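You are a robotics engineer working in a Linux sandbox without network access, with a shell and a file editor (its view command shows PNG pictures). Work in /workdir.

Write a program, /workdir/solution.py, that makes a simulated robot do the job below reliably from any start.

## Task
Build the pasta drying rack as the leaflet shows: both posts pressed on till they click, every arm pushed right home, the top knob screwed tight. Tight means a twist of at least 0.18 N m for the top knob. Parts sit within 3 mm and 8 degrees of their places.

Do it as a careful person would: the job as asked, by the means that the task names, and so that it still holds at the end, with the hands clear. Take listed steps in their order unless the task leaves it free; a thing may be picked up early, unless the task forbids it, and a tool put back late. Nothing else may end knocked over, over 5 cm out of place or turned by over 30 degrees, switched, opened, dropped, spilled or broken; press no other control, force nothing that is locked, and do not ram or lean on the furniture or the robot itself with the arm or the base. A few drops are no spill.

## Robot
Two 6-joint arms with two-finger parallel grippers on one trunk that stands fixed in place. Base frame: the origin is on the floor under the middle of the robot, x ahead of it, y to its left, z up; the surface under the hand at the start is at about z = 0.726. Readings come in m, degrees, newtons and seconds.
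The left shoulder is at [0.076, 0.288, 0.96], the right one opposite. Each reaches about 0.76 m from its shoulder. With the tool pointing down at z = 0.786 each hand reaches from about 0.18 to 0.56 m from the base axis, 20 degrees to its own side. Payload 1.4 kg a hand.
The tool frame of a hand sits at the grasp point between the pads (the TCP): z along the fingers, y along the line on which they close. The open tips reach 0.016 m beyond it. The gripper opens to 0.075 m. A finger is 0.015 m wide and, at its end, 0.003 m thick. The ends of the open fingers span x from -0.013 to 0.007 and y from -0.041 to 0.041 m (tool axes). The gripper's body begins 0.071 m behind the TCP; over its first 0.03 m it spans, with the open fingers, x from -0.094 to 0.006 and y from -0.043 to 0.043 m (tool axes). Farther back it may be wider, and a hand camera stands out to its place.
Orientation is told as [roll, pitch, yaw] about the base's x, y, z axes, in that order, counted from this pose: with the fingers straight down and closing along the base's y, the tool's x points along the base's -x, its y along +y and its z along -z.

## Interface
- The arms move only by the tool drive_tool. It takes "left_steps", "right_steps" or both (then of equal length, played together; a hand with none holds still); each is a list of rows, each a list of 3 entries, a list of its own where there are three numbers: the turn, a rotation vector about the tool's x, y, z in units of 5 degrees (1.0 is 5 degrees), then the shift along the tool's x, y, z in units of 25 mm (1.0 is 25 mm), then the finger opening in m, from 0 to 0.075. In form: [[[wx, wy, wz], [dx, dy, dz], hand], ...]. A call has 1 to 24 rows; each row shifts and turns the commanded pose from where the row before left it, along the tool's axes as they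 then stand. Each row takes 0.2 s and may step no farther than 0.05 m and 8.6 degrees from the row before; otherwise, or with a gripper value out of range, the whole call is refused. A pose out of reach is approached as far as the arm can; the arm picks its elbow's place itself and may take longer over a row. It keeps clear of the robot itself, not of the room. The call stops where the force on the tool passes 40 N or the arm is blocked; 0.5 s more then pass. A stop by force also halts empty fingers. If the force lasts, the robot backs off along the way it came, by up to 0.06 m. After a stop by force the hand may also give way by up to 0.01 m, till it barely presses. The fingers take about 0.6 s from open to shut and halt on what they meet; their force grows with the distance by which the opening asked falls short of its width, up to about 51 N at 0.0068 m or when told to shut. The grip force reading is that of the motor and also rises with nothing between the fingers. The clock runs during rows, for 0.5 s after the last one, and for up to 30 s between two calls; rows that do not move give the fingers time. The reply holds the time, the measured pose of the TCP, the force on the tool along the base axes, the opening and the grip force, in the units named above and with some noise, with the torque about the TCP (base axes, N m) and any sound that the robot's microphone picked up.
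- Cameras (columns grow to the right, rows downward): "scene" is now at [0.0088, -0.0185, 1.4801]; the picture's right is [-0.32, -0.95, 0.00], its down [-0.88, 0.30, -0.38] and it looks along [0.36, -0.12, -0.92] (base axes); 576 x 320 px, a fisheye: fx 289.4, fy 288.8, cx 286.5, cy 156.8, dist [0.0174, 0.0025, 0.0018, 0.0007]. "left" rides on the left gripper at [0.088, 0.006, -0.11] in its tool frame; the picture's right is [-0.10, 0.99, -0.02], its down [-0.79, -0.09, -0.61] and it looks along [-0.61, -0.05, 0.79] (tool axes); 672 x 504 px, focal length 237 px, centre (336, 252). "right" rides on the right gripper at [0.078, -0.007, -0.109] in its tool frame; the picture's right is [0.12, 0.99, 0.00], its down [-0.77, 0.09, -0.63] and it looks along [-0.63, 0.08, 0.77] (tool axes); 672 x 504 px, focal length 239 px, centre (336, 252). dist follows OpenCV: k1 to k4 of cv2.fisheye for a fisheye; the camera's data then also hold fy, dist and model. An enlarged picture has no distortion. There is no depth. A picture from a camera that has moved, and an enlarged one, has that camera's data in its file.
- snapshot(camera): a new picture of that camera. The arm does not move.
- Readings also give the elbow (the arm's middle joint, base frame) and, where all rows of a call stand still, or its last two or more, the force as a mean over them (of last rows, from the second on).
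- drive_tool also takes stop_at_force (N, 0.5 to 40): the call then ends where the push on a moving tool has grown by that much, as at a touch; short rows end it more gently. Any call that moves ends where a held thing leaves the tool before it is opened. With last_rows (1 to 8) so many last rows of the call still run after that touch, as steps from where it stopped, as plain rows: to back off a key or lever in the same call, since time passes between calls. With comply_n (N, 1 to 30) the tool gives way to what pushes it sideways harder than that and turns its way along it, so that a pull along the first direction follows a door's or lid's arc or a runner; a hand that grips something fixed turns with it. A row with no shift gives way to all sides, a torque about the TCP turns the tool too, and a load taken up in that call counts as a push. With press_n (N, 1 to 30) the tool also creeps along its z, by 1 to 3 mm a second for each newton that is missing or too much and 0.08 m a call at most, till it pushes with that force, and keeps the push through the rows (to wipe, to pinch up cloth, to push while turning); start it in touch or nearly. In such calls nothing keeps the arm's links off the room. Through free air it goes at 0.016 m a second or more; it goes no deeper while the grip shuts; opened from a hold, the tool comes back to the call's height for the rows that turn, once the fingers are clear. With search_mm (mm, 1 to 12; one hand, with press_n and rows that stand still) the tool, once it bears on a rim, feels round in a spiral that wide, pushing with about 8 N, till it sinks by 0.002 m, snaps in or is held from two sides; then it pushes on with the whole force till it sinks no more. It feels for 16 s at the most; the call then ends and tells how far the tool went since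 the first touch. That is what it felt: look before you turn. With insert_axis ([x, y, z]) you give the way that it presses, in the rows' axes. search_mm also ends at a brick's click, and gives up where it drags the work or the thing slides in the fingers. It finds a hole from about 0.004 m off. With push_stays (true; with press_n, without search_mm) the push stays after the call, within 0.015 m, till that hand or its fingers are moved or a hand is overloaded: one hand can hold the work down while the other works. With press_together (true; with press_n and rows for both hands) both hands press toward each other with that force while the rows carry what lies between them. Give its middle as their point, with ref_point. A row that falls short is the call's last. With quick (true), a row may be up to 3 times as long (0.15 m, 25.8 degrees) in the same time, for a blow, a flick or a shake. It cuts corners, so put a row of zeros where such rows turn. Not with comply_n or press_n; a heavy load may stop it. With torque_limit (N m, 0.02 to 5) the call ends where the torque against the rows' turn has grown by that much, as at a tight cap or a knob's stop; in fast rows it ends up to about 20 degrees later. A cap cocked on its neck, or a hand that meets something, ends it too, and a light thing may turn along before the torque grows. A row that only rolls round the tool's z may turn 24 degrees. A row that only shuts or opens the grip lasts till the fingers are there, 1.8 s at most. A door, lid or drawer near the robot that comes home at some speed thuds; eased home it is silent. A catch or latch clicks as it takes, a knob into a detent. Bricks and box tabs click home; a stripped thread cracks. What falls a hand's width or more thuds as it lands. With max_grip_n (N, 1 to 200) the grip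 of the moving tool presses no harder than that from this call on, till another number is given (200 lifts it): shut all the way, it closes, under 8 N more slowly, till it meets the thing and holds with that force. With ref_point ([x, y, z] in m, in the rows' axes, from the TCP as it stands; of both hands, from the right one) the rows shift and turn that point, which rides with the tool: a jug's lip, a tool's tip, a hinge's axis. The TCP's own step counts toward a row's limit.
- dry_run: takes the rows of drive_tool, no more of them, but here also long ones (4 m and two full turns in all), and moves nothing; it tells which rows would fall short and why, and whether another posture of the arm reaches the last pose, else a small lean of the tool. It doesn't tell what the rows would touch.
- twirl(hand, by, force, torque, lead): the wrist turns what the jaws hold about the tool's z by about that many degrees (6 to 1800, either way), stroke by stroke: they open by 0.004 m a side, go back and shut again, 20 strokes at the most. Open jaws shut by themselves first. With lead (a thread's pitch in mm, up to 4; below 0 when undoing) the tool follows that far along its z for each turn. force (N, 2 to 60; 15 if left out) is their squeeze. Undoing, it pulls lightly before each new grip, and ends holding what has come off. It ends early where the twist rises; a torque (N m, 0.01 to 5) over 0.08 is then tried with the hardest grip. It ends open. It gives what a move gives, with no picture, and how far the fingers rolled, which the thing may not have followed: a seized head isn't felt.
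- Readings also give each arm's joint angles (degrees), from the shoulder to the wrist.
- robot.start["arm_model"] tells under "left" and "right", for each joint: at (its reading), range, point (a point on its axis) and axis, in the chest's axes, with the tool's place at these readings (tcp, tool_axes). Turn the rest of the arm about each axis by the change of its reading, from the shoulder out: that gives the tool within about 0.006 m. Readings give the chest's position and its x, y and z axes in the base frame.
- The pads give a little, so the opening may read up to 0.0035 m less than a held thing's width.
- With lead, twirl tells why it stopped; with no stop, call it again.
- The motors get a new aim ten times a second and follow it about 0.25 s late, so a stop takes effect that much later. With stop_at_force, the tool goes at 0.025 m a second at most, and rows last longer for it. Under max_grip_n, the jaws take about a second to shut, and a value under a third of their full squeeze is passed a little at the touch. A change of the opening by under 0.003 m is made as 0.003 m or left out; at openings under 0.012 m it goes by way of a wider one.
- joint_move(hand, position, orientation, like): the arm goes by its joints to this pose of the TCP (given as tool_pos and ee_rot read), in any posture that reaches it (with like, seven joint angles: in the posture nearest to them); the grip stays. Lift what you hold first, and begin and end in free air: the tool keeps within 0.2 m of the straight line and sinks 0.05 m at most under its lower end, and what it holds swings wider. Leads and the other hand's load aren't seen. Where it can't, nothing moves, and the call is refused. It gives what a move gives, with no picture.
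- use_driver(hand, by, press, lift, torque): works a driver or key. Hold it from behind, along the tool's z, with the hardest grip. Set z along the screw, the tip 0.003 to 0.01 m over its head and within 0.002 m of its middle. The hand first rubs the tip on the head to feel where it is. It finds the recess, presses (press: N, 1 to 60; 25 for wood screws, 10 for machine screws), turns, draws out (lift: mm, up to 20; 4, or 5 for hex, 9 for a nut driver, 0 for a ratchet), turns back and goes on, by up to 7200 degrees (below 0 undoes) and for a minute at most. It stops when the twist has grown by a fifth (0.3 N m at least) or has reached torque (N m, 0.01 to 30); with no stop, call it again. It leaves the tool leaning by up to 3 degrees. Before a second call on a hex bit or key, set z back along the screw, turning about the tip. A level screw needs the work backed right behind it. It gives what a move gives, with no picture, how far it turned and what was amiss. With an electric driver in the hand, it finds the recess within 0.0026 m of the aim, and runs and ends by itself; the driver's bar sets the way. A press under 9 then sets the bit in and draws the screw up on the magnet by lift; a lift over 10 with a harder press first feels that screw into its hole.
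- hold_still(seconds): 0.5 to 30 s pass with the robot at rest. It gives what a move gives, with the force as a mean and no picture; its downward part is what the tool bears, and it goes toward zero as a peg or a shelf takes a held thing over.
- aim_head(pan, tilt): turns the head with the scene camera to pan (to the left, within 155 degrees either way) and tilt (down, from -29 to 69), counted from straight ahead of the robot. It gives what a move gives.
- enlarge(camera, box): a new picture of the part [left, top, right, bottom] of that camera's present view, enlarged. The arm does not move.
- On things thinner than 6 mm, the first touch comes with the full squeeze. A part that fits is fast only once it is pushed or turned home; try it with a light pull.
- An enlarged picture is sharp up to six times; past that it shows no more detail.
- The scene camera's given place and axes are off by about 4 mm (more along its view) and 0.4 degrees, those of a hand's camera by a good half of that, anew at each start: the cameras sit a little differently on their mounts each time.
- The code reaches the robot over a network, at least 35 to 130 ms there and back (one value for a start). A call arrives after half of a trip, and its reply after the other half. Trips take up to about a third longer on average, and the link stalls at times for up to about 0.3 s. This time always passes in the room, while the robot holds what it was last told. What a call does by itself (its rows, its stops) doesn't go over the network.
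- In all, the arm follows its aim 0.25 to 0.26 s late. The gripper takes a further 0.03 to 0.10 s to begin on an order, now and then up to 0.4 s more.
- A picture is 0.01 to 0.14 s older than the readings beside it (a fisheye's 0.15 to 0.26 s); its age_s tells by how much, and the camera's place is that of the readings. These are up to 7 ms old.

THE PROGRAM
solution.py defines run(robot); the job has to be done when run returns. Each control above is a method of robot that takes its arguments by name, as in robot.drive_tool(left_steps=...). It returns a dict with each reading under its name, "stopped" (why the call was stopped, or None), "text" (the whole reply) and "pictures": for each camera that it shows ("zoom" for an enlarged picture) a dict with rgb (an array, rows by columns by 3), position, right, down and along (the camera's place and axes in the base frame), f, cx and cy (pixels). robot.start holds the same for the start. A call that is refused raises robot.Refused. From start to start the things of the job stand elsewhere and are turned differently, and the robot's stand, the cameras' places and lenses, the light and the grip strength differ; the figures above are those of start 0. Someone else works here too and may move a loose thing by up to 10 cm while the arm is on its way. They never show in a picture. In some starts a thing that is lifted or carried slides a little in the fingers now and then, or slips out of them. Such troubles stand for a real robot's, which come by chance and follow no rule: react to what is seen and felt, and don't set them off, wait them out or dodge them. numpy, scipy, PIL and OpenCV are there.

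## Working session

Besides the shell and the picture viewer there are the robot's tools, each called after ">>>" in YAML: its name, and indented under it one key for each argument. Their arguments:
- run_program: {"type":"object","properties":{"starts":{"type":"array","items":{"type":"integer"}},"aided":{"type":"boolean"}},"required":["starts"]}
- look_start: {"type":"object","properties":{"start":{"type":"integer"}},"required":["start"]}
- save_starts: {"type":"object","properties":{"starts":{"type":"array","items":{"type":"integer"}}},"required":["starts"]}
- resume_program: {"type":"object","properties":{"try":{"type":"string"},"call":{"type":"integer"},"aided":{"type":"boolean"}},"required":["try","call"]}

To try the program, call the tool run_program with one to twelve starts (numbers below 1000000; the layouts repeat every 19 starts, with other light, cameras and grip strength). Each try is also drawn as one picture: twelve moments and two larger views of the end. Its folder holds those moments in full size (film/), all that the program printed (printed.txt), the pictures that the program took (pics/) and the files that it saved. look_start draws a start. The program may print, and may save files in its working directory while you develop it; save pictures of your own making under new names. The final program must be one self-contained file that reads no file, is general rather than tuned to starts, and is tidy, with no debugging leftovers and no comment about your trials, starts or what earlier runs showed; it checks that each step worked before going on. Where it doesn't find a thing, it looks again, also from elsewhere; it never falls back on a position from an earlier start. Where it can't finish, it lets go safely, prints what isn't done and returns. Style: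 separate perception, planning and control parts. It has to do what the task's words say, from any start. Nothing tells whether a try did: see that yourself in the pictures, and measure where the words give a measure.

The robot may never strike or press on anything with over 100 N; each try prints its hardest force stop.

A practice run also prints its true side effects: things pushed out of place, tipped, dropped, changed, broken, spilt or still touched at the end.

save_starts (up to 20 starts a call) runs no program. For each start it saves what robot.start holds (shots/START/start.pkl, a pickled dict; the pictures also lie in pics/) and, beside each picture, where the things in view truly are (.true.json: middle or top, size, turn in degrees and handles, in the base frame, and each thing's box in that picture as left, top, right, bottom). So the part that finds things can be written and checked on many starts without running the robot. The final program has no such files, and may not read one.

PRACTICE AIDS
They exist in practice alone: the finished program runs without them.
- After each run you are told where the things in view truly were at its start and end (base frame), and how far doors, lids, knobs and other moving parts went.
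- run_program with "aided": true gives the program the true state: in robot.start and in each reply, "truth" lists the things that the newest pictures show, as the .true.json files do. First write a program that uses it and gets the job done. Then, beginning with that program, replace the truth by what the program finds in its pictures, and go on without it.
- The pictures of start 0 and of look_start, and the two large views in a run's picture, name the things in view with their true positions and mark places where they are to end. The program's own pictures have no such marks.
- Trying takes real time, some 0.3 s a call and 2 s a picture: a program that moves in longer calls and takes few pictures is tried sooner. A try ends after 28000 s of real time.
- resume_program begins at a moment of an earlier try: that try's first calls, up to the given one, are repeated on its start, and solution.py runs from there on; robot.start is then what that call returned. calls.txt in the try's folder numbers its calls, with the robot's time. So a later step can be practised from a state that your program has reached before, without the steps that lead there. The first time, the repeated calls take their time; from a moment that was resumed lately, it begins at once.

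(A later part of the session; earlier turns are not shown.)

```bash
cd /workdir && cat src/e_survey.py
```

```text
# ======================================================================================
# Perception: finding the parts on the table
# ======================================================================================


class PlanView:
    """Pictures laid onto a level plane, with maps of brightness and colour relative to the table's; the board's purple is 1."""

    STEP = 2 * MM

    def __init__(self, pictures, z):
        x, y = np.meshgrid(np.arange(0.1, 0.95, self.STEP), np.arange(-0.7, 0.7, self.STEP), indexing="ij")
        self.grid, self.eye = np.stack([x, y, np.full_like(x, z)], -1), pictures[0].camera.world[:3, 3]
        colour, total = 0, 1e-9
        for picture in pictures:
            pixels = picture.project(self.grid)
            weight = np.minimum(pixels, picture.size - 1 - pixels).min(-1, keepdims=True).clip(0) ** 2
            colour, total = colour + weight * tone(picture.sample(1.0, pixels)), total + weight
        seen = total[..., 0] > 0.1
        colour = np.float32((colour / total - np.median((colour / total)[seen], 0)) * seen[..., None])
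        self.light, self.warm, purple = colour[..., 0], colour[..., 1], -colour[..., 1] / 2 - colour[..., 2]
        self.purple = purple / max(np.percentile(purple[seen], 95), 0.25)

    def _blur(self, image, metres):
        return cv2.GaussianBlur(image, (0, 0), metres / self.STEP)

    def _peaks(self, score, least, apart):
        size = 2 * int(apart / self.STEP) + 1
        rows, columns = np.nonzero((score >= cv2.dilate(score, np.ones((size, size)))) & (score > least))
        order = np.argsort(-score[rows, columns])
        return list(zip(rows[order], columns[order]))

    def spots(self, image, radius, least):
        """Points where a round patch stands out from its surroundings, the clearest first."""
        score = self._blur(image, 0.5 * radius) - self._blur(image, 1.3 * radius)
        return [self.grid[at] for at in self._peaks(score, least, 1.5 * radius)]

    def holes(self, radius):
        """Points that are darker than a whole ring round them, the clearest first."""
        size = round(radius / self.STEP)
        ring = cv2.circle(np.zeros((2 * size + 1,) * 2, np.uint8), (size, size), size, 1)
        return [self.grid[at] for at in self._peaks(cv2.erode(self.light, ring) - self._blur(self.light, 2.5 * MM), 0.1, radius)]

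    def bars(self, image, length, width, least, headings=np.arange(0, 180, 3) * DEG):
        """Middles and headings of bars that stand out from both their sides, the clearest first."""
        rows, columns = image.shape
        side = int(np.hypot(rows, columns))
        a, b, band = (2 * int(size / self.STEP / 2) + 1 for size in (length, width, 6 * MM))
        best, way = np.zeros_like(image), np.zeros_like(image)
        for angle in headings:
            M = cv2.getRotationMatrix2D((columns / 2, rows / 2), 90 - angle / DEG, 1)
            M[:, 2] += (side - columns) / 2, (side - rows) / 2
            turned = cv2.warpAffine(image, M, (side, side))
            flanks = [np.roll(cv2.blur(turned, (a, band)), k * (b // 2 + band), 0) for k in (-1, 1)]
            score = cv2.blur(turned, (a, b)) - np.maximum(*flanks)
            score = cv2.warpAffine(score, M, (columns, rows), flags=cv2.WARP_INVERSE_MAP | cv2.INTER_LINEAR)
            way[score > best] = angle
            best = np.maximum(best, score)
        return [(self.grid[at], float(way[at])) for at in self._peaks(best, least, 6 * MM)]

    def board(self):
        """The pose of the middle of the board's far edge and the scale that its width tells, or None."""
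        for level in (0.42, 0.6, 0.28):
            mask = cv2.morphologyEx(np.uint8((self.purple > level) & (self.grid[..., 0] > 0.2)), cv2.MORPH_OPEN, np.ones((3, 3)))
            count, labels, stats, _ = cv2.connectedComponentsWithStats(mask)
            if count > 1 and stats[1:, 4].max() * self.STEP ** 2 > 0.05:
                points = self.grid[labels == 1 + stats[1:, 4].argmax()]
                centre, size, angle = cv2.minAreaRect(np.float32(points[:, :2]))
                angle, scale = wrap(angle * DEG + (size[0] > size[1]) * np.pi / 2, np.pi), max(size) / (2 * Kit.BOARD[1] * MM)
                if 0.87 < scale < 1.17:
                    return shift(*centre, points[0, 2]) @ turn(2, angle) @ shift(min(size) / 2 * X), scale
        return None

    def lifted(self, point, z):
        """The point at height z that looks as if it lay at this point of the plane."""
        return self.eye + (point - self.eye) * (z - self.eye[2]) / (point[2] - self.eye[2])

    def at(self, image, points):
        """The values of a map where these points appear."""
        flat = self.eye + (points - self.eye) * (self.grid[0, 0, 2] - self.eye[2]) / (points - self.eye)[:, 2:]
        cells = np.clip(np.round((flat - self.grid[0, 0])[:, :2] / self.STEP), 0, np.array(image.shape) - 1)
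        return image[tuple(cells.astype(int).T)]


def best_fit(pictures, part, guesses, unsure, blockers, capture=True, favour=0, also=()):
    """Fits a part from each guessed pose and leaves it where most edges agree, the first by favour. Returns their share.

    also names other nodes that may give during each fit, with their covariances.
    """
    results = []
    for guess in guesses:
        part.world = guess
        near = [p for p in pictures if p.shows(p.project(part.corners)).any()]
        fit = Fit(near, [part], {**dict(also), part: unsure(part)}, blockers).run(capture)
        bare = sum(Trace(p, part, [part]).seen for p in near)
        results.append((fit.certainty(part, 0.35) * min(1, 2 * sum(t.seen for t in fit.traces) / (bare + 1)), part.local))
        fit.undo()
    share, part.local = max(results, key=lambda result: result[0] + favour * (result is results[0]))
    return share


def spun(T, count=4):
    """A six-sided part's pose turned about its own axis to all that look different."""
    return [T @ turn(2, k * np.pi / 3 / count) for k in range(count)]


def loose_spread(part):
    """How far a loose part may lie from a first guess: it may rest on the board's edge or on a rail."""
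    tilt = {"foot": 0.3, "arm": 0.5, "long post": 1.0}.get(part.kind, 5.0)
    along = (0, 0, 8 * (part.shape.pale and abs(part.world[2, 2]) < 0.5))
    return part.level_spread(3, 0.25 * tilt, tilt, 8) + spread(along, (0, 0, 10))


class Survey:
    """Finds loose things in pictures: colour suggests places, and a part's edges have to confirm them."""

    ENOUGH, SURE = 0.6, 0.76

    def __init__(self, world, pictures):
        self.world, self.pictures, self.kit = world, pictures, world.kit
        self.view = PlanView(pictures, world.top + 12 * MM)
        self.pale = cv2.morphologyEx(self.view.warm, cv2.MORPH_TOPHAT, np.ones((31, 31))).clip(0, 0.7)

    def _standing(self, seed, height, yaws, flipped=None):
        """Poses of an upright part that shows the seed at this height of its own."""
        ground = self.world.ground(self.view.lifted(seed, self.world.top + height * MM))
        at = self.view.lifted(seed, ground + height * self.kit.mm)
        over = np.eye(4) if flipped is None else shift(flipped * self.kit.mm * Z) @ turn(0, np.pi)
        return [shift(at[0], at[1], ground) @ turn(2, yaw * DEG) @ over for yaw in yaws]

    def _lying(self, seed, height, middles, headings):
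        """Poses of a lying part that shows the seed so far along its axis; across the board's edge it slants."""
        poses = []
        for middle, way in itertools.product(middles, headings):
            back, front = (self.world.ground(seed + k * (20 + middle) * MM * turn(2, way)[:3, 0]) for k in (-1, 1))
            rests = {(self.world.ground(seed), 0), ((back + front) / 2, np.arctan2(front - back, 2 * middle * MM))}
            for ground, slant in rests:
                at = self.view.lifted(seed, ground + height * self.kit.mm)
                poses.append(shift(at) @ turn(2, way) @ turn(1, np.pi / 2 - slant) @ shift(-middle * self.kit.mm * Z))
        return poses

    def _rods(self, seed, way, notched):
        """Poses of an arm that shows as a bar at the seed: in the rails' notches, or else on whatever lies under it."""
        world, mm = self.world, self.kit.mm
        a, b = ends = [seed + k * 70 * mm * turn(2, way)[:3, 0] for k in (-1, 1)]
        for _ in range(2):
            a, b = map(self.view.lifted, ends, [world.top + 14 * mm] * 2 if notched else world.bed(a, b, 5.5 * mm))
        return [frame(b - a, -Z, (a + b) / 2) @ shift(-middle * mm * Z) for middle in (70, 52, 88)]

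    def _seeds(self, kind):
        """Places that look like this kind of part, each with poses to try there; usual poses come first."""
        view, mm, all_round = self.view, self.kit.mm, np.arange(0, 360, 24) * DEG
        if kind == "arm":
            bars = view.bars(self.pale, 140 * mm, 10 * mm, 0.12)
            return [(at, self._rods(at, way, self.world.notched(at, way))) for at, way in bars]
        if kind == "long post":
            return [(at, self._lying(at, 13, (80, 62, 98), [way, way + np.pi]))
                    for at, way in view.bars(self.pale, 128 * mm, 26 * mm, 0.15, np.arange(0, 180, 6) * DEG)]
        if kind in ("foot", "hub"):
            around = wreath((55 if kind == "foot" else 15) * mm, 0, 0, 12)[:, :3]
            holes = [at for at in view.holes(11 * mm) if np.mean(view.at(view.purple, at + around) < 0.5) > 0.8]
            usual = [(at, self._standing(at, Kit.HEIGHT[kind], (0, 20, 40))) for at in holes]
            rare = [(at, self._standing(at, 24.3, (0, 20, 40), 24.3)
                     + self._lying(view.lifted(at, at[2] + 26 * mm), 26.25, [14], all_round)) for at in holes]
            return usual + rare * (kind == "hub")
        blobs = view.spots(self.pale, 15 * mm, 0.1)
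        if kind == "short post":
            return [(at, self._standing(at, 22, (0, 30)) + self._lying(at, 13, (20, 36), all_round)) for at in blobs]
        return ([(at, self._standing(at, 15, [0])) for at in blobs]
                + [(at, self._standing(at, 15, [0], 27.7) + self._lying(at, 15, [15], all_round[::2])) for at in blobs])

    def _taken(self, points, others):
        """The share of these points at which a known part accounts for what is seen."""
        far = np.array([self.view.lifted(point, self.world.top - 20 * MM) for point in points])
        covers = [p.shape.hides(place(inv(p.world), self.view.eye), place(inv(p.world), far), 2 * MM) for p in others]
        return np.mean(np.any(covers, 0))

    def _filled(self, part):
        """How well the inside of a part's outline has the colour of its wood. An arm has to stand out from both its sides."""
        view = self.view
        if part.kind == "arm":
            flank = 10 * MM * unit(np.cross(part.world[:3, 2], part.middle - view.eye))
            middle, left, right = (view.at(self.pale, part.balls[:, :3] + k * flank) for k in (0, -1, 1))
            return min(1.0, np.mean(middle - np.maximum(left, right) > 0.1) / 0.45)
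        inside = np.r_[part.balls[:, :3], (0.3 * part.middle + 0.7 * part.corners)[::4]]
        wood = view.at(self.pale, inside) > 0.15 if part.shape.pale else view.at(view.purple, inside) < 0.5
        return min(1.0, wood.mean() / (0.7 if part.shape.pale else 0.92))

    def find(self, kind, count, unsure=loose_spread):
        """Up to so many parts of a kind that the world doesn't know of yet, the surest first."""
        found, blockers = {}, self.world.bodies()
        for at, guesses in self._seeds(kind):
            sure = [part for part in found if found[part] > self.SURE]
            if len(sure) >= count:
                break
            part = Part(kind, self.kit, guesses[0])
            claim = part.balls[::4, :3] if kind == "arm" else [at]
            if not self.world.plausible(at) or self._taken(claim, self.world.parts + sure) > 0.4:
                continue
            share = best_fit(self.pictures, part, guesses, unsure, blockers)
            for _ in range(2 * (share > self.ENOUGH / 2)):
                share = best_fit(self.pictures, part, spun(part.world, 1 if kind in ("arm", "knob") else 4), unsure, blockers)
            doubts = sum(other.kind == kind and norm(other.middle - part.middle) < 15 * MM for other in self.world.mirages)
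            share *= self._filled(part) * 0.85 ** doubts
            rivals = [other for other in found if self._taken(claim, [other]) > 0.4]
            if share > max([self.ENOUGH] + [found[other] for other in rivals]):
                found = {**{other: found[other] for other in found if other not in rivals}, part: share}
                part.share = share
        return sorted(found, key=found.get, reverse=True)[:count]

    def gauge(self):
        """The kit's scale at which the foot stands on the board, or None if the foot isn't seen."""
        eye = self.view.eye
        sight = lambda part: spread((0, 0, 25), 0, inv(part.world) @ frame(eye - part.middle, X, part.middle))
        for foot in self.find("foot", 1, lambda part: loose_spread(part) + sight(part)):
            return self.kit.mm / MM * (eye[2] - self.world.top) / (eye[2] - foot.world[2, 3])

    def leaflet(self):
        """The pose of the middle of the leaflet's lower edge, or None."""
        view, board = self.view, self.world.board.world
        behind = place(inv(board), view.grid)[..., 0] - Kit.BOARD[0] * self.kit.mm
        edges = cv2.Canny(np.uint8(np.clip(128 + 100 * view.light, 0, 255)), 20, 40) * (behind > 0.012) * (behind < 0.35)
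        edges = cv2.dilate(edges, np.ones((3, 1)))
        lines = cv2.HoughLinesP(edges, 1, DEG / 4, 80, minLineLength=80, maxLineGap=3)
        poses, steps, window = [], np.arange(-0.4, 0.4, view.STEP), np.ones(int(Leaflet.WIDTH / view.STEP))
        for u0, v0, u1, v1 in [] if lines is None else lines[:, 0]:
            a, b = view.grid[v0, u0], view.grid[v1, u1]
            line, way = (a + b) / 2 + np.outer(steps, unit(b - a)), wrap(heading(b - a) - np.pi / 2, np.pi)
            cover = np.convolve(view.at(edges, line) > 0, window / len(window), "same")
            if cover.max() > 0.8 and abs(way - heading(board[:3, 0])) < 45 * DEG:
                poses.append(shift(view.lifted(line[cover > cover.max() - 0.01].mean(0), self.world.table)) @ turn(2, way))
        return min(poses, key=lambda T: (T[:3, 3] - board[:3, 3]) @ board[:3, 0], default=None)
```

```bash
cd /workdir && cat src/f_eyes.py
```

```text
# ======================================================================================
# Perception: taking pictures and keeping the world up to date
# ======================================================================================


class Eyes:
    """Takes pictures and corrects the world's poses by them."""

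    PLAY = spread(1.8, 0.5) + spread(0, (0.4, 0.4, 0.6), shift(-0.044, 0, -0.17))
    JOINT_ERRORS = np.array([1, 0.7, 0.7, 2, 2, 3]) * DEG
    ENOUGH = 0.62

    def __init__(self, link, world):
        self.link, self.world = link, world
        self.lenses = {name: (data["f"], np.array([data["cx"], data["cy"]]), np.array(data["rgb"].shape[1::-1]))
                       for name, data in link.start["pictures"].items()}

    def _enlarge(self, name, camera, middle, size):
        whole = self.lenses[name][2]
        size = np.minimum(size, whole)
        corner = np.clip(middle - size / 2, 0, whole - size)
        reply = self.link.call("enlarge", camera=name, box=[int(v) for v in (*corner, *(corner + size))])
        data = reply["pictures"]["zoom"]
        if name == "scene":
            self.world.head.local = camera_pose(data)
        return Picture(data, camera)

    def shoot(self, hand, points, border=10 * MM):
        """A picture of these points from a hand's camera, or from the head if hand is None."""
        name, camera = (hand.name, hand.camera) if hand else ("scene", self.world.scene)
        f, centre, whole = self.lenses[name]
        local = place(inv(camera.world), points)
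        plane = local[:, :2] / np.maximum(local[:, 2:], 0.01)
        pixels = np.clip(centre + f * (plane if hand else unit(plane) * np.arctan(norm(plane))[:, None]), 0, whole)
        aspect = np.array([1, 0.75 if hand else 1])
        wide = ((np.ptp(pixels, axis=0) + 2 * border * f / np.median(norm(local))) / aspect).max()
        return self._enlarge(name, camera, (pixels.min(0) + pixels.max(0)) / 2, max(wide, whole[0] / 6) * aspect)

    def aim(self, pan):
        self.link.call("aim_head", pan=pan, tilt=58)
        self.link.call("hold_still", seconds=0.5)

    def tiles(self):
        """Six enlarged pictures from the head that cover the table in front of the robot."""
        f, centre, _ = self.lenses["scene"]
        return [self._enlarge("scene", self.world.scene, centre + f * np.array([u, v]), np.full(2, 0.47 * f))
                for u in (-0.43, 0, 0.43) for v in (-0.12, 0.19)]

    def find_board(self, pictures):
        """Finds roughly where the board lies. Tells whether it is seen."""
        world = self.world
        seen = PlanView(pictures, world.top).board()
        if seen:
            world.kit.resize(seen[1])
            world.board.local = seen[0] @ shift(-Kit.BOARD[0] * world.kit.mm * X)
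        return seen is not None

    def first_survey(self):
        """Finds the board, the leaflet and the parts. Returns the pictures, or None if the work isn't seen."""
        world, pictures = self.world, self.tiles()
        world.parts = []
        if not self.find_board(pictures):
            return None
        survey = Survey(world, pictures)
        edge = survey.leaflet()
        world.leaflet = None if edge is None else Leaflet(edge)
        scale = survey.gauge()
        if scale is None:
            return None
        world.kit.resize(scale)
        Fit(pictures, [world.board], {world.board: spread((6, 6, 0), (0, 0, 1))}, world.bodies()).run()
        self.complete(survey)
        return pictures

    def missing(self):
        counts = {kind: count - sum(p.kind == kind for p in self.world.parts) for kind, count in Kit.COUNT.items()}
        return {kind: count for kind, count in counts.items() if count}

    def complete(self, survey):
        for kind in ("foot", "long post", "arm", "hub", "knob", "short post"):
            if kind in self.missing():
                self.world.parts += survey.find(kind, self.missing()[kind])

    def resurvey(self):
        """Looks over the table anew, forgets the parts that aren't where they were, and searches for them."""
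        world, pictures = self.world, self.tiles()
        Fit(pictures, [world.board], {world.board: spread((4, 4, 0), (0, 0, 0.7))}, world.bodies()).run()
        if not self.find_rack(pictures):
            raise Trouble("the rack isn't seen standing")
        for part in [part for part in world.parts if not part.home and world.carried(part) == [part]]:
            if part.chain()[-1] in world.parts:
                if part.parent:
                    self._slide(pictures, part)
                fit = Fit(pictures, [part], {part: 4 * self._play(part, 2)}, world.bodies()).run()
                if fit.denies(part, self.ENOUGH):
                    log("gone", part.kind, "%.2f %d" % (fit.certainty(part), fit.support()[1]))
                    world.forget(part)
        self._find_seated(pictures)
        self.complete(Survey(world, pictures))

    def _find_seated(self, pictures):
        """Looks whether missing parts sit in the rack's free seats."""
        world = self.world
        for kind, under, seat in world.free_seats():
            part = Part(kind, world.kit, seat)
            part.parent, part.seat = under, seat
            if kind in self.missing() and self._slide(pictures, part) > Survey.SURE:
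                log("found seated", kind, part.offset / MM)
                world.parts.append(part)

    def find_rack(self, pictures):
        """Finds the rack again once it is begun, also if it has been slid and turned. Returns False if it isn't seen."""
        if len(self.world.rack) < 2:
            return True
        foot, start = self.world.foot, self.world.foot.world
        for reach, enough in ((0, 0.8), (4, self.ENOUGH)):
            guesses = [shift(*slide, 0) @ start for slide in itertools.product(np.arange(-reach, reach + 1) * 0.03, repeat=2)]
            best_fit(pictures, foot, guesses, lambda _: foot.level_spread(9, 0.2, 0.2, 0), [self.world.plate])
            if self._find_turn(pictures, 28 + 15 * reach) > enough:
                return True
        foot.world = start
        return False

    def _find_turn(self, pictures, most=28):
        """Finds how the rack is turned, within so many degrees. Returns the share of edges that agree."""
        world, foot, results = self.world, self.world.foot, []
        for guess in [foot.world @ turn(2, angle * DEG) for angle in range(-most, most + 1, 4)]:
            foot.world = guess
            fit = Fit(pictures, world.rack, {**self._hands_play(), foot: self._play(foot, 3)}, world.bodies()).run()
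            results.append((fit.support()[0], foot.world))
            fit.undo()
        share, foot.world = max(results, key=lambda result: result[0])
        log("find turn", np.round([r[0] for r in results], 2))
        return share

    def sight(self, hand, tries=1):
        """Finds where a hand's camera is from the parts that it sees. Returns the picture and the joints, or None."""
        world = self.world
        whole = self.lenses[hand.name][2]
        picture = self._enlarge(hand.name, hand.camera, whole * (0.5, 0.42), whole * 0.55)
        bodies, results = world.parts + [world.board], []
        for error in [0, *np.random.default_rng(0).normal(0, self.JOINT_ERRORS, (tries - 1, 6))]:
            hand.tool.world = hand.links(hand.joints + error)[-1]
            Fit([picture], bodies, {hand.tool: spread(5, 2)}, world.bodies()).run(tolerances=(3,))
            fit = Fit([picture], bodies, {hand.tool: spread(4, 1)}, world.bodies()).run()
            results.append((fit.support()[0], hand.tool.local))
            if results[-1][0] > 0.86:
                break
        share, best = max(results, key=lambda result: result[0])
        log("%.2f/%d" % (share, len(results)))
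        hand.tool.local = best if share > 0.7 else np.eye(4)
        picture.camera = Node(hand.camera.world)
        picture.blockers = [Node(body.world, None, body.shape) for body in hand.bodies]
        return (picture, hand.joints) if share > 0.7 else None

    def calibrate(self, tiles, sights):
        """Finds the errors of the joints and the cameras, and the true size and place of the work.

        First all pictures are brought to agree with each other, then with the joints' readings.
        """
        world = self.world
        things = world.parts + [world.board]
        views = [(hand, *view) for hand in sights for view in sights[hand]]
        free = {part: loose_spread(part) / 4 for part in world.parts}
        free.update({picture.camera: spread(4, 1) for _, picture, _ in views})
        free.update({world.scene: spread(6, 0.5), world.board: spread((2, 2, 0.2), (0.02, 0.02, 0.3))})
        Fit(tiles + [view[1] for view in views], things, free, [world.plate]).run(False, (1.0, 0.5, 0.3))

        def moved(T, x):
            lever = T[:3, 3] - centre
            return shift(centre + x[:3]) @ turn(2, x[3]) @ pose(T, lever * (1 + x[4]))

        def misfit(x):
            errors = dict(zip(world.hands, x[5:].reshape(2, 2, 6)))
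            rows = [gap(inv(world.head.world) @ moved(world.scene.world, x)) / units(4.5, 0.4)]
            for hand, picture, joints in views:
                camera = hand.kinematics.forward(joints + errors[hand][0]) @ hand.camera.local @ nudge(errors[hand][1])
                rows.append(gap(inv(camera) @ moved(picture.camera.world, x)) / units(1.2, 0.3))
            for zero, mount in errors.values():
                rows += [zero / self.JOINT_ERRORS, mount / units(2, 0.25)]
            return np.concatenate(rows)

        centre = world.board.middle
        result = least_squares(misfit, np.zeros(29), x_scale=0.01, loss="cauchy", f_scale=3)
        x = result.x
        world.kit.resize(world.kit.mm / MM * (1 + x[4]))
        for node in things + [world.scene] + [world.leaflet] * (world.leaflet is not None):
            node.world = moved(node.world, x)
        for hand, (zero, mount) in zip(world.hands, x[5:].reshape(2, 2, 6)):
            hand.zero, hand.camera.local, hand.tool.local = zero, hand.camera.local @ nudge(mount), np.eye(4)
            hand.update(self.link.reply)
        return result

    def _play(self, part, across):
        """How far a part may have moved against what carries it; the rack may have slid by across mm."""
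        if part.parent is None:
            tall = len(self.world.carried(part)) > 1
            return part.level_spread(across, 0.2, 0.2, 0.5 * across) if tall else loose_spread(part) / 4
        if not isinstance(part.parent, Part):
            return spread((0.7, 0.3, 0.7), (0.7, 1.2, 0.7), inv(part.local))
        if part.kind == "arm":
            return spread((0.2, 0.2, 0.5 if part.home else 1.5), (0.8, 0.8, 0))
        return spread((0.15, 0.15, 0.15 if part.home else 1), (0.2, 0.2, 1))

    def _hands_play(self):
        return {hand.tool: self.PLAY for hand in self.world.hands}

    def _fit(self, pictures, parts, across, steady=(), first=True):
        """Fits these parts of the rack and in the hands; steady names the nodes that have hardly moved since the last look.

        If its hubs and arms don't agree, the rack may have turned.
        """
        free = {**self._hands_play(), **{part: self._play(part, across) for part in parts}}
        free.update({node: free[node] / 7 for node in steady})
        fit = Fit(pictures, parts, free, self.world.bodies()).run()
        show(fit)
        share, count = fit.support([part for part in self.world.rack if part.kind in ("hub", "arm") and part.home])
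        if first and share < 0.72 and count > 30:
            fit.undo()
            self._find_turn(pictures)
            return self._fit(pictures, parts, across, steady, False)
        return fit

    def _rephase(self, pictures, part):
        """Finds anew how a part with six-sided ends is turned about its own axis."""
        if part.kind in ("foot", "long post", "short post"):
            guesses = [part.world @ turn(2, angle * DEG) for angle in (0, -10, 10, -20, 20, 30)]
            best_fit(pictures, part, guesses, lambda _: spread(0.3, (0.2, 0.2, 6)), self.world.bodies(), False)

    def locate(self, hand, part, unsure=1):
        """Looks at a loose part from the hand above it, and if need be from the head too. Forgets it if it isn't about there."""
        world, pictures = self.world, []
        for eye, play in ((hand, self._play(part, 2) * unsure ** 2), (None, part.level_spread(5, 4, 5, 8))):
            pictures.append(self.shoot(eye, part.corners, 25 * MM))
            fit = Fit(pictures, world.parts + [world.board], {hand.tool: self.PLAY, part: play}, world.bodies()).run()
            show(fit)
            log("locate", part.kind, sup(fit, [part], None), "%.2f" % fit.certainty(part), mm(hand.tool.local))
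            if fit.certainty(part) >= self.ENOUGH:
                self._rephase(pictures, part)
                return True
            fit.undo()
        world.doubt(part)
        return False

    def _needed(self, part, start):
        """The share of a held part's edges that has to agree: less if it still sits in the fingers as at the start."""
        return 0.45 if norm(difference(part.local, start) / units(2.5, 5)) < 1 else self.ENOUGH

    def in_hand(self, hand, anew=False):
        """Finds how the held part sits in the fingers, also after it has slid. Tells whether it was seen.

        The hand's camera hardly sees a tilt between the fingers, so the head helps to choose among the guesses.
        """
        part, blockers = hand.held, self.world.bodies()
        pictures, start = [self.shoot(hand, part.corners, 15 * MM)], part.local
        unsure = lambda _: spread((2, 0.7, 2), (1.5, 3, 1.5), inv(part.local))
        share = best_fit(pictures, part, [part.world], unsure, blockers)
        if share < 0.85 or anew:
            slips = itertools.product((0, -10, 10, -20, 20), ((0, 0), (0, 5), (0, -5), (-8, 0), (8, 0), (-16, 0), (16, 0)))
            guesses = [hand.tool.world @ shift(drop * MM * Z) @ turn(1, tilt * DEG) @ start @ shift(slide * MM * Z)
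                       for tilt, (slide, drop) in slips]
            both = pictures + [self.shoot(None, part.corners, 30 * MM)]
            best_fit(both, part, guesses, unsure, blockers, favour=0.07, also=self._hands_play())
            share = best_fit(pictures, part, [part.world], lambda _: self._play(part, 0), blockers, False)
        log("in hand", part.kind, "%.2f" % share, mm(inv(start) @ part.local))
        if share < self._needed(part, start):
            part.local = start
            return False
        return True

    def mating(self, mate, across=2, steady=False):
        """Measures a held part against its seat. Tells whether both were seen, and neither picture speaks against that."""
        world, part, start = self.world, mate.part, mate.part.local
        axis = place(mate.home, np.outer((mate.entry - 0.05, mate.entry + 0.04), Z))
        pictures = [self.shoot(mate.hand, axis, 28 * MM), self.shoot(None, np.r_[axis, part.corners], 25 * MM)]
        fit = self._fit(pictures, world.rack + [part], across, [mate.hand.tool, part] * steady)
        log("look", sup(fit, world.rack, [part]), (mate.offset / units(1, 1)).round(1), "doubt %.2f" % (fit.doubt(part, mate.under, part.world[:3, 3]) / MM), (world.foot.middle / MM).round(1))
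        views = [fit.support(bodies, picture) for bodies in (world.rack, [part]) for picture in pictures]
        if (fit.support([part])[0] < self._needed(part, start) or fit.support(world.rack)[0] < self.ENOUGH
                or any(share < 0.5 and count > 25 for share, count in views)):
            fit.undo()
            return False
        return True

    def _slide(self, pictures, part):
        """Finds how deep a part sits in its seat, where it may have sunk by itself. Returns the share of edges that agree."""
        home, entry = part.parent.world @ part.seat, part.kit.entry(part.kind, part.parent.kind)
        guesses = [part.world] + [home @ shift(height * Z) for height in np.arange(0, entry, 4 * MM)]
        return best_fit(pictures, part, guesses, lambda _: 4 * self._play(part, 0), self.world.bodies(), favour=0.1)

    def rack(self, hands=(), across=2):
        """Looks at the whole rack from the head and from these hands. Tells whether all of it is there."""
        rack = self.world.rack
        points = np.vstack([part.corners for part in rack])
        top = points[points[:, 2] > points[:, 2].max() - 0.06]
        pictures = [self.shoot(hand, top) for hand in hands] + [self.shoot(None, points)]
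        fit = self._fit(pictures, rack, across)
        doubtful = [part for part in rack if part.parent and not part.home and fit.denies(part, 0.75)]
        if doubtful:
            fit.undo()
            self._fit(pictures, [part for part in rack if part not in doubtful], across)
            for part in doubtful:
                self._slide(pictures, part)
            fit = self._fit(pictures, rack, across)
        log("rack", sup(fit, rack), (self.world.foot.middle / MM).round(1), *[p.kind[:3] + "%.1f" % (p.offset[2] / MM) + ("" if p.home else "(%.2f,%.2f,%d)" % (fit.certainty(p), *fit.support([p], rims=True))) for p in rack if p.parent])
        for part in rack:
            part.gauged = fit.gauges(part)
        if fit.support()[0] < self.ENOUGH or any(fit.denies(part, 0.5) for part in doubtful):
            fit.undo()
            return False
        return True
```

```bash
cd /workdir && sed -n 1,230p src/g_planning.py
```

```text
# ======================================================================================
# Planning: clearances, routes and grasps
# ======================================================================================

HOVER, STAND_OFF = 50 * MM, 25 * MM


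class Trouble(Exception):
    """A step that didn't work."""


class Clearance:
    """Tells how far one arm, with what it carries, stays from everything else."""

    def __init__(self, world, hand, opening=None, ignore=(), load=None):
        self.world, self.hand = world, hand
        carried = world.carried(hand.tool)
        things = [p for p in world.parts if p not in carried] + [world.board, world.plate] + world.other(hand).bodies
        things = [t for t in things + [world.leaflet] if t is not None and t not in ignore]
        berth = lambda thing: 0 if isinstance(thing, Part) else 4 * MM if thing is world.leaflet else 12 * MM
        self.balls = np.vstack([place_balls(t.world, t.shape.balls) + (0, 0, 0, berth(t)) for t in things])
        half = (hand.width if opening is None else opening) / 2
        on_tool = [(np.eye(4), hand.tool), (hand.camera.local, hand.camera), *zip((shift(half * Y), shift(-half * Y)), hand.fingers)]
        self.members = [(-1, hand.tool.local @ T, node.shape) for T, node in on_tool]
        self.members += [(i, np.eye(4), hand.limbs[i - 1].shape) for i in (2, 3)]
        if load is None:
            load = np.vstack([np.zeros((0, 4))] + [place_balls(inv(hand.tool.world), p.balls) for p in carried])
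        self.load = place_balls(hand.tool.local, load)

    @staticmethod
    def _placed(frames, points):
        return points @ frames[:, :3, :3].transpose(0, 2, 1) + frames[:, None, :3, 3]

    def _near(self, centres, reach):
        return self.balls[(norm(self.balls[:, :3] - centres) - self.balls[:, 3]).min(0) < reach]

    def __call__(self, joints, enough=0.03):
        """The clearance at each row of joints, up to enough; it is negative also where the row is out of reach."""
        joints = np.nan_to_num(np.atleast_2d(joints), nan=9.0)
        links = self.hand.links(joints)
        room = np.where(self.hand.kinematics.margin(joints) > 0, enough, -1.0)
        for index, offset, shape in self.members:
            frames, spare = links[index] @ offset, max(shape.slack - 1.5 * MM, 0)
            corners = self._placed(frames, shape.corners)
            free = np.minimum(corners[..., 2] - self.world.ground(corners), self.world.elbow_room(corners))
            room = np.minimum(room, free.min(1) - spare)
            near = self._near(self._placed(frames, shape.centre[None]), shape.radius + enough)
            local = self._placed(inv(frames), near[:, :3])
            for planes in shape.pieces if len(near) else ():
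                room = np.minimum(room, ((local @ planes[:, :3].T + planes[:, 3]).max(2) - near[:, 3]).min(1) - spare)
        for ball, centres in zip(self.load, self._placed(links[-1], self.load[:, :3]).transpose(1, 0, 2)):
            room = np.minimum(room, centres[:, 2] - self.world.ground(centres) - ball[3])
            room = np.minimum(room, (norm(self.balls[:, :3] - centres[:, None]) - self.balls[:, 3]).min(1) - ball[3])
        return room


def leg(start, goal, step=2.5 * DEG):
    return np.linspace(start, goal, 2 + int(norm(np.nan_to_num(goal - start) * (1, 1, 1, 0.6, 0.5, 0.4)) / step))


class Planner:
    """Chooses routes and grasps. It moves nothing."""

    SHADOW, AWKWARD = 0.2, 9

    def __init__(self, world):
        self.world = world
        self.random = np.random.default_rng(0)
        self.failed = []

    def rest_pose(self, hand, outward=0.08):
        """Beside the shoulder, and up to so much farther out of the head's view of the work as there is room for."""
        outward = np.clip(self.world.elbow_room(np.array([0.28, 0.5 * hand.side, 0])), 0, outward)
        return shift(0.23, (0.38 + outward) * hand.side, 0.98) @ turn(2, 40 * DEG * hand.side) @ turn(1, 170 * DEG)

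    def route(self, hand, goal):
        """Joint waypoints from where the arm is to the goal's joints, with as wide a berth as can be had."""
        clearance = Clearance(self.world, hand)
        if clearance(goal)[0] < -2 * MM:
            raise Trouble(f"the {hand.name} hand can't get there")
        for berth in (25 * MM, 10 * MM, 3 * MM):
            route = self._route(hand, goal, clearance, berth)
            if route:
                return route
        raise Trouble(f"no free route for the {hand.name} hand")

    def _route(self, hand, goal, clearance, berth):
        """A route that keeps this berth, except close to its ends, or None."""
        start = hand.joints
        ends = np.array([start, goal])
        tight = clearance(ends)

        def clear(a, b):
            rows = leg(a, b)
            away = norm((rows[:, None] - ends) * (1, 1, 1, 0.6, 0.5, 0.4))
            return (clearance(rows) >= np.minimum(berth, (tight - 1.5 * MM + 2.4 * berth * away).min(1))).all()

        def exits(joints):
            T = hand.pose_at(joints)
            ways = [0.06 * Z, 0.13 * Z, -0.08 * T[:3, 2], 0.08 * hand.side * Y, 0.08 * Z - 0.08 * T[:3, 2], -0.08 * X]
            return [joints] + [q for q in hand.solve(np.array([shift(way) @ T for way in ways])) if clear(joints, q)]

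        if clear(start, goal):
            return [start, goal]
        pairs = sorted(itertools.product(exits(start), exits(goal)), key=lambda p: norm(np.diff([start, *p, goal], axis=0)).sum())
        for a, b in pairs:
            if clear(a, b):
                return [start, a, b, goal]
        for attempt in range(400):
            a, b = pairs[self.random.integers(len(pairs))]
            via = a + self.random.uniform(0, 1, 6) * (b - a) + self.random.normal(0, (12 + attempt / 12) * DEG, 6)
            if clearance(via)[0] >= berth and clear(a, via) and clear(via, b):
                return [start, a, via, b, goal]
        return None

    def retreat(self, hand):
        """Where an open hand draws back to: along its fingers if it can, else more or less upward."""
        T = hand.tool.world
        ways = np.array([0.9 * HOVER * size * unit(up * Z - T[:3, 2]) for size in (1, 0.6) for up in (0, 0.5, 1.5, 10)])
        joints = hand.solve(np.array([[shift(share * way) @ T for way in ways] for share in (0.3, 0.6, 1)]))
        room = Clearance(self.world, hand)(joints.reshape(-1, 6), 2 * MM).reshape(3, -1)
        return shift(ways[np.argmax(room.sum(0))]) @ T

    def lookouts(self, hand, count):
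        """Joints, as different as can be, from which the hand's camera overlooks its half of the board."""
        world, chosen, poses = self.world, [], []
        for _ in range(1500):
            target = place(world.board.world, (self.random.uniform(-0.03, 0.05), hand.side * self.random.uniform(0, 0.2), 0))
            slant, way, roll = self.random.uniform((125, -180, -180), (175, 180, 180)) * DEG
            camera = shift(target) @ turn(2, way) @ turn(1, slant) @ turn(2, roll) @ shift(0, 0.04, -self.random.uniform(0.26, 0.36))
            poses.append(camera @ inv(hand.mount))
        joints = hand.solve(np.array(poses))
        joints = joints[(hand.kinematics.margin(joints) > 15 * DEG) & (np.abs(joints[:, 4] - np.pi / 2) < 50 * DEG)]
        joints = joints[Clearance(world, hand)(joints, 0.06) >= 0.06]
        chosen = [joints.mean(0)]
        for _ in range(count):
            chosen.append(joints[norm((joints[:, None] - chosen) / joints.std(0)).min(1).argmax()])
        return sorted(chosen[1:], key=lambda q: q[5])

    def room_for(self, part, poses):
        """How far a part would lie from all other things at each of these poses."""
        world = self.world
        things = [p for p in world.parts if part not in p.chain()] + [world.board]
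        others = np.vstack([place_balls(t.world, t.shape.balls) for t in things + [world.leaflet] if t is not None])
        own = [place_balls(T, part.shape.balls)[:, None] for T in poses]
        return np.array([(norm(balls[..., :3] - others[:, :3]) - balls[..., 3] - others[:, 3]).min() for balls in own])

    def site(self):
        """Where to build: a pose on the board whose y axis is the line on which the two hands push in a pair of arms."""
        world, kit = self.world, self.world.kit
        limit = (Kit.BOARD[0] - 62) * kit.mm
        spots = place(world.board.world, [(x, y, 0) for x in np.linspace(-limit, limit, 19) for y in np.arange(-10, 11) * 0.01])
        room = self.room_for(world.foot, [shift(spot) for spot in spots])
        cost = 3 * np.exp(-room / (4 * MM)) + np.square(place(inv(world.board.world), spots)[:, 1] / 0.06)
        for part in world.loose("hub") + world.loose("short post") + world.loose("knob"):
            cost += np.exp(-np.square(norm(spots - part.middle) / 0.15))
        sites = np.array([[shift(spot) @ turn(2, yaw * DEG) for yaw in range(-20, 21, 5)] for spot in spots])
        arms = [shift(height * kit.mm * Z) @ kit.seats("arm", "hub")[0] for height in (160, 221)]
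        holds = [shift(0.085 * Z) @ turn(2, np.pi) @ turn(1, 240 * DEG), shift(0.115 * Z) @ turn(1, 145 * DEG)]
        strain = sum(np.exp(-hand.ease(sites @ turn(2, hand.side * np.pi / 2) @ arm @ hold).clip(-0.2) / (12 * DEG))
                     for hand in world.hands for arm in arms for hold in holds)
        return sites[np.unravel_index(np.argmin(cost[:, None] + strain), strain.shape)]

    def grasps(self, part, style):
        """Tool poses in the part's frame, and what each costs."""
        if part.kind == "hub":
            ways = (np.arange(6) + 0.5) * np.pi / 3
        else:
            ways = heading(part.world[2, :3]) + np.arange(24) * np.pi / 12
        height, tilt, depth, way = np.array(list(itertools.product(style.heights, style.tilts, style.depths, ways)), float).T
        poses = turn(2, way) @ turn(1, tilt * DEG)
        poses[:, :3, 3] = np.outer(height * self.world.kit.mm, Z) - poses[:, :3, 2] * (16 - depth[:, None]) * MM
        lean, rise = (part.world @ poses)[:, 2, 1:3].T
        usable = (rise < -0.1) & (np.abs(lean) < 0.55)
        return poses[usable], (style.cost(height, tilt, depth) + np.square(lean / 0.25))[usable]

    def distrust(self, hand, part, grasps):
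        """What these grasps cost more for being like those that have led to trouble."""
        traits = lambda G: np.concatenate([G[..., 2, :] / (0.2, 0.2, 0.2, 8 * MM), norm(G[..., None, :2, 3]) / (3 * MM)], -1)
        alike = [hold for hold in self.failed if hold.hand is hand and hold.part.kind == part.kind]
        return sum(1.5 * np.exp(-np.square(norm(traits(grasps) - traits(hold.grasp))) / 2) for hold in alike)

    def crowding(self, hand, grasps):
        """What these grasps of an arm cost for taking the hand near the middle of the hub, where the other hand works."""
        points = np.r_[hand.tool.shape.corners, place(hand.camera.local, hand.camera.shape.corners)]
        tools = self.world.kit.seats("arm", "hub")[0] @ grasps
        return 4 * np.exp(-(points @ tools[:, 0, :3].T + tools[:, 0, 3]).min(0) / (14 * MM))

    def choose(self, part, errand, style, below=np.inf):
        """The best hold by which a part can be taken and brought to one of the errand's goals, or None."""
        world, best, empty = self.world, Hold(below), np.zeros((0, 4))
        grasps, plain = self.grasps(part, style)
        taking = np.array([hover(part, part.world @ grasps, share) for share in (0, 0.3, 1)])
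        for hand in (hand for hand in errand.hands if not hand.held):
            first, base = hand.ease(taking).min(0), plain + self.distrust(hand, part, grasps)
            if part.kind == "arm" and errand.seats:
                base = base + self.crowding(hand, grasps)
            usable = np.flatnonzero((first > 2 * DEG) & (base < best.cost))
            leaving = hand.solve(errand.stations(np.array(errand.goals)[:, None] @ grasps[usable]))
            second = hand.kinematics.margin(leaving).min(0)
            costs = np.where(second > 4 * DEG, 4 * np.exp(-second / (12 * DEG)), np.inf) + np.c_[errand.costs]
            costs += base[usable] + 2 * np.exp(-first[usable] / (8 * DEG))
            yielding = [] if world.other(hand).held else world.other(hand).bodies
            shut = Clearance(world, hand, style.width * world.kit.mm, yielding + world.parts, empty)
            for opening, extra in style.openings(world.kit):
                before = Clearance(world, hand, opening, yielding, empty)
                after = Clearance(world, hand, opening, yielding + world.carried(part.chain()[-1]), empty)
                for i in np.argsort(costs.min(0)):
                    if costs[:, i].min() + extra >= best.cost:
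                        break
                    joints = hand.solve(taking[:, usable[i]])
                    totals = costs[:, i] + extra + cramp(min(*before(joints, 0.01), *shut(joints[0], 0.01)), 1.5 * MM)
                    for k in np.argsort(totals)[:6]:
                        if totals[k] < best.cost:
                            cost = totals[k] + cramp(after(leaving[:, k, i], 0.02).min(), 4 * MM)
                            if cost < best.cost:
                                best = Hold(cost, hand, part, part.world, grasps[usable[i]], errand.goals[k], opening)
        return best if best.hand else None

    def direct(self, parts, errand):
        """A hold on the first of these loose parts that isn't awkward to bring to a goal, else the best one, or None."""
        best = Hold(np.inf)
        for part in parts:
            for twin in part.twins() if best.cost > self.AWKWARD else ():
                with part.imagined(twin):
                    best = self.choose(part, errand, CARRYING[part.kind], best.cost) or best
        return best if best.hand else None

    def resting_places(self, part, like, count):
        """Poses, lying as in the pose like or else standing, on free and flat spots away from the rack."""
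```

```bash
cd /workdir && sed -n 231,440p src/g_planning.py
```

```text
        world, (deep, wide) = self.world, np.array(Kit.BOARD) * self.world.kit.mm
        axis = like[:3, 2] * ((0, 0, 1) if abs(like[2, 2]) > 0.7 else (1, 1, 0))
        attitudes = [frame(axis, like[:3, 0])] + [np.eye(4)] * (part.kind in ("hub", "knob", "short post"))
        poses = []
        for x, y, yaw in self.random.uniform((0.04 - deep, -wide, 0), (deep + 0.12, wide, 2 * np.pi), (12 * count, 3)):
            T = turn(2, yaw) @ attitudes[len(poses) % len(attitudes)] @ shift(-part.shape.centre)
            spot, corners = place(world.board.world, (x, y, 0)), place(T, part.shape.corners)
            under = world.ground(spot + np.r_[0.6 * corners, wreath(0.025, 0, 0, 8)[:, :3]])
            if np.ptp(under) == 0 and world.plausible(spot) and norm((spot - world.foot.middle)[:2]) > self.SHADOW:
                poses.append(shift(*spot[:2], under[0] - corners[:, 2].min()) @ T)
        return [T for T, room in zip(poses, self.room_for(part, poses)) if room > 15 * MM][:count]

    def aside(self, part, like, hands):
        """The errand of laying a part on a free spot near the pose like, within easy reach and not behind the rack."""
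        places = self.resting_places(part, like, 120)
        spots = np.array(places)[:, :3, 3]
        moves = np.array([norm(difference(T, like) / units(200, 120)) for T in places])
        reach = np.min([norm((spots - hand.kinematics.base)[:, :2]) for hand in self.world.hands], 0)
        behind = np.exp(-np.square((spots - self.world.foot.middle)[:, 1] / 0.15))
        return Errand(hands, places, HOVER * Z, moves + (reach / 0.48) ** 8 + 4 * behind + 2 * np.exp(-self.room_for(part, places) / 0.03))

    def detour(self, parts, errand, below):
        """A hold by which a part can be laid where it is easy to take for an errand, or nearer to that; else None."""
        for part in parts[:2]:
            places, costs, hold = [], [], None
            for _ in range(8):
                for T in self.resting_places(part, part.world, 60):
                    with part.imagined(T):
                        costs.append((self.choose(part, errand, CARRYING[part.kind], 8) or Hold(np.inf)).cost)
                    places.append(T)
                good = [T for T, cost in zip(places, costs) if cost < np.inf][:30]
                if good:
                    further = [10 + min(norm(difference(T, G) / units(100, 20)) for G in good) for T in places]
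                    laying = Errand(self.world.hands, places, HOVER * Z, np.minimum(costs, further))
                    hold = self.choose(part, laying, MOVING[part.kind], below)
                if hold and hold.cost < 5 + len(places) / 60:
                    break
            if hold:
                return hold
        return None

    def move_off(self, part):
        """A hold on one of the rack's arms by which it can be turned and slid off a loose part under them, or None."""
        world, foot, moves, costs = self.world, self.world.foot, [], []
        away, best = (foot.middle - part.middle) * (1, 1, 0), Hold(np.inf)
        arms = [arm for arm in world.rack if arm.kind == "arm" and arm.home and norm(away) < self.SHADOW + 0.05]
        laying = arms and self.aside(part, part.world, world.hands)
        for slide, way, yaw in itertools.product((10, 35, 60), range(-90, 91, 45), range(-30, 31, 10)) if arms else ():
            T = shift(place(turn(2, way * DEG), slide * MM * unit(away))) @ foot.world @ turn(2, yaw * DEG)
            if np.ptp(world.ground(place(T, 0.7 * foot.shape.corners))) == 0 and self.room_for(foot, [T])[0] > 6 * MM:
                with foot.imagined(T):
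                    hold = self.choose(part, laying, MOVING[part.kind])
                if hold:
                    moves.append(T @ inv(foot.world))
                    costs.append(2 * hold.cost + slide / 30 + abs(yaw) / 30)
        for arm in arms if moves else ():
            errand = Errand(world.hands, [move @ arm.world for move in moves], costs=costs)
            best = self.choose(arm, errand, PRESSING["arm"], best.cost) or best
        return best if best.hand else None

    def best_goal(self, hand, errand):
        """The goal that a hand can best bring its part to, or None."""
        room, grasp = Clearance(self.world, hand, load=np.zeros((0, 4))), inv(hand.held.local)
        best = (np.inf, None)
        for goal, cost in zip(errand.goals, itertools.cycle(errand.costs)):
            joints = hand.solve(errand.stations(goal @ grasp))
            ease = hand.kinematics.margin(joints).min()
            spare = room(joints).min() if ease > 0 else -1
            if spare > -1.5 * MM:
                cost += 4 * np.exp(-ease / (12 * DEG)) + 4 * np.exp(-spare / (6 * MM))
                best = (cost, goal) if cost < best[0] else best
        return best[1]

    def screwing_grasp(self):
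        """The tool's pose in the knob's frame that lets the hand swing farthest round it."""
        return shift(18 * self.world.kit.mm * Z) @ turn(1, 143 * DEG) @ shift(-10 * MM * Z)

    def way_back(self, hand):
        """Where a hand is to lay down what it holds: where it came from, else on a free spot, else just above either."""
        for lift_mm in (0, 4, 8, 14, 24):
            for errand in (Errand([hand], [hand.origin], HOVER * Z), self.aside(hand.held, hand.origin, [hand])):
                errand.goals = [shift(lift_mm * MM * Z) @ T for T in errand.goals]
                goal = self.best_goal(hand, errand)
                if goal is not None:
                    return goal
        raise Trouble(f"there is no place for the {hand.held.kind}")


def cramp(room, scale):
    """What it costs to work with so little room."""
    return 3 * np.exp(-room / scale) if room > 0.5 * MM else np.inf


def hover(part, tool, share=1.0):
    """Where the tool waits before it takes a part: above a loose one, and drawn back from one on the rack."""
    return shift(share * HOVER * Z) @ tool if part.parent is None else tool @ shift(-share * HOVER * Z)


class Errand:
    """Poses, to one of which one of these hands is to bring a part; way_out leads from there to where it waits first."""

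    def __init__(self, hands, goals, way_out=0 * Z, costs=(0,)):
        self.hands, self.goals, self.costs = hands, goals, np.array(costs)
        self.moves, self.seats = [np.eye(4), shift(way_out)], None

    @classmethod
    def onto(cls, under, kind, seats, hands):
        """The errand of bringing a part of this kind to one of these seats on another, and of twisting it there."""
        goals = [under.world @ seat for seat in seats]
        errand = cls(hands, goals, goals[0][:3, 2] * (under.kit.entry(kind, under.kind) + STAND_OFF))
        errand.moves += [goals[0] @ turn(2, spin * DEG) @ inv(goals[0]) for spin in (-30, 30) if kind == "knob"]
        errand.seats = seats
        return errand

    def stations(self, tool):
        """The tool's poses at the goal, before it and after it."""
        return np.array([move @ tool for move in self.moves] + [tool @ shift(-HOVER * Z)])


class Hold:
    """A plan to take a part: its pose when the plan was made, the tool's pose in its frame, and its goal."""

    def __init__(self, cost, hand=None, part=None, origin=None, grasp=None, goal=None, opening=None):
        self.cost, self.hand, self.part, self.origin = cost, hand, part, origin
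        self.grasp, self.goal, self.opening = grasp, goal, opening


class Mate:
    """A held part and the seat that it is to take on the part under it; borne tells that it would stay there if let go."""

    def __init__(self, hand, under, seat, borne=False):
        self.hand, self.part, self.under = hand, hand.held, under
        self.seat, self.entry = seat, under.kit.entry(hand.held.kind, under.kind)
        self.aside, self.borne = np.zeros(3), borne

    @property
    def home(self):
        """The pose that is aimed at: the seat, or a little aside of it."""
        return shift(self.aside) @ self.under.world @ self.seat

    @property
    def blind_way(self):
        """The way across the seat's axis along which the hand's camera judges worst."""
        return frame(self.home[:3, 2], place(self.home, self.entry * Z) - self.hand.camera.world[:3, 3])[:3, 0]

    @property
    def offset(self):
        return gap(inv(self.home) @ self.part.world)

    @property
    def height(self):
        """How far the part still has to go along its axis."""
        return self.offset[2]

    @property
    def depth(self):
        """How far the part is in."""
        return self.entry - self.height

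    @property
    def inward(self):
        """The way across the part's axis in which the fingers point."""
        return frame(self.part.world[:3, 2], self.hand.tool.world[:3, 2])[:3, 0]

    @property
    def overreach(self):
        """How far the finger tips pass the part's axis."""
        return (place(self.hand.tool.world, 16 * MM * Z) - self.part.middle) @ self.inward

    def tool_at(self, height, spin=0):
        return self.home @ shift(height * Z) @ turn(2, spin) @ inv(self.part.local)

    def drawn_back(self, clear):
        """The tool's pose, moved along the axis until the part is so far clear of its seat."""
        return shift((self.depth + clear) * self.home[:3, 2]) @ self.hand.tool.world


class Style:
    """How a kind of part is best held. Heights run along its axis; a tilt of 180 degrees is straight from
    above, and less than that puts the hand's camera lower; depths tell how far the finger tips pass its axis."""

    def __init__(self, width, heights, tilts, best_tilts, depths):
        self.width, self.heights, self.tilts, self.best_tilts, self.depths = width, heights, tilts, best_tilts, depths

    def cost(self, height, tilt, depth):
        slant = np.square(np.subtract.outer(self.best_tilts, tilt) / 30).min(0)
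        return np.abs(height - self.heights[0]) / 30 + slant + 2 * (1 - depth / self.depths[0])

    def openings(self, kit):
        """How wide the fingers may stand as they come, and what that costs."""
        return [(min(Hand.OPEN, self.width * kit.mm + spare * MM), cost) for spare, cost in ((18, 0), (9, 1.5))]


CARRYING = {"foot": Style(43, (25,), range(130, 211, 10), [170], (6, 4)),
            "long post": Style(26, (75, 55, 95, 120), range(100, 261, 10), [120], (12, 8, 5)),
            "hub": Style(52.5, (14, 18), range(120, 231, 4), [140], (12, 8, 4, 0)),
            "arm": Style(11, (92, 104, 80, 68, 58), [*range(100, 136, 5), *range(220, 251, 5)], [135, 235], (8, 6, 4, 2)),
            "short post": Style(26, (22,), range(95, 261, 5), [130], (12, 8, 5)),
            "knob": Style(30, (18,), range(110, 221, 5), [143], (6,))}
MOVING = {kind: Style(style.width, style.heights + {"arm": (56, 44)}.get(kind, ()), range(30, 331, 10),
                      range(60, 301, 30), style.depths) for kind, style in CARRYING.items()}
PRESSING = {"long post": Style(26, (130,), range(120, 171, 10), [150], (12,)),
            "hub": Style(52.5, (14,), range(100, 231, 10), [140], (12, 8, 5)),
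            "arm": Style(11, (115,), [*range(110, 166, 5), *range(200, 251, 10)], [140, 200], (12, 8)),
            "short post": Style(26, (24,), range(120, 171, 10), [150], (12,)),
            "knob": CARRYING["knob"]}
```

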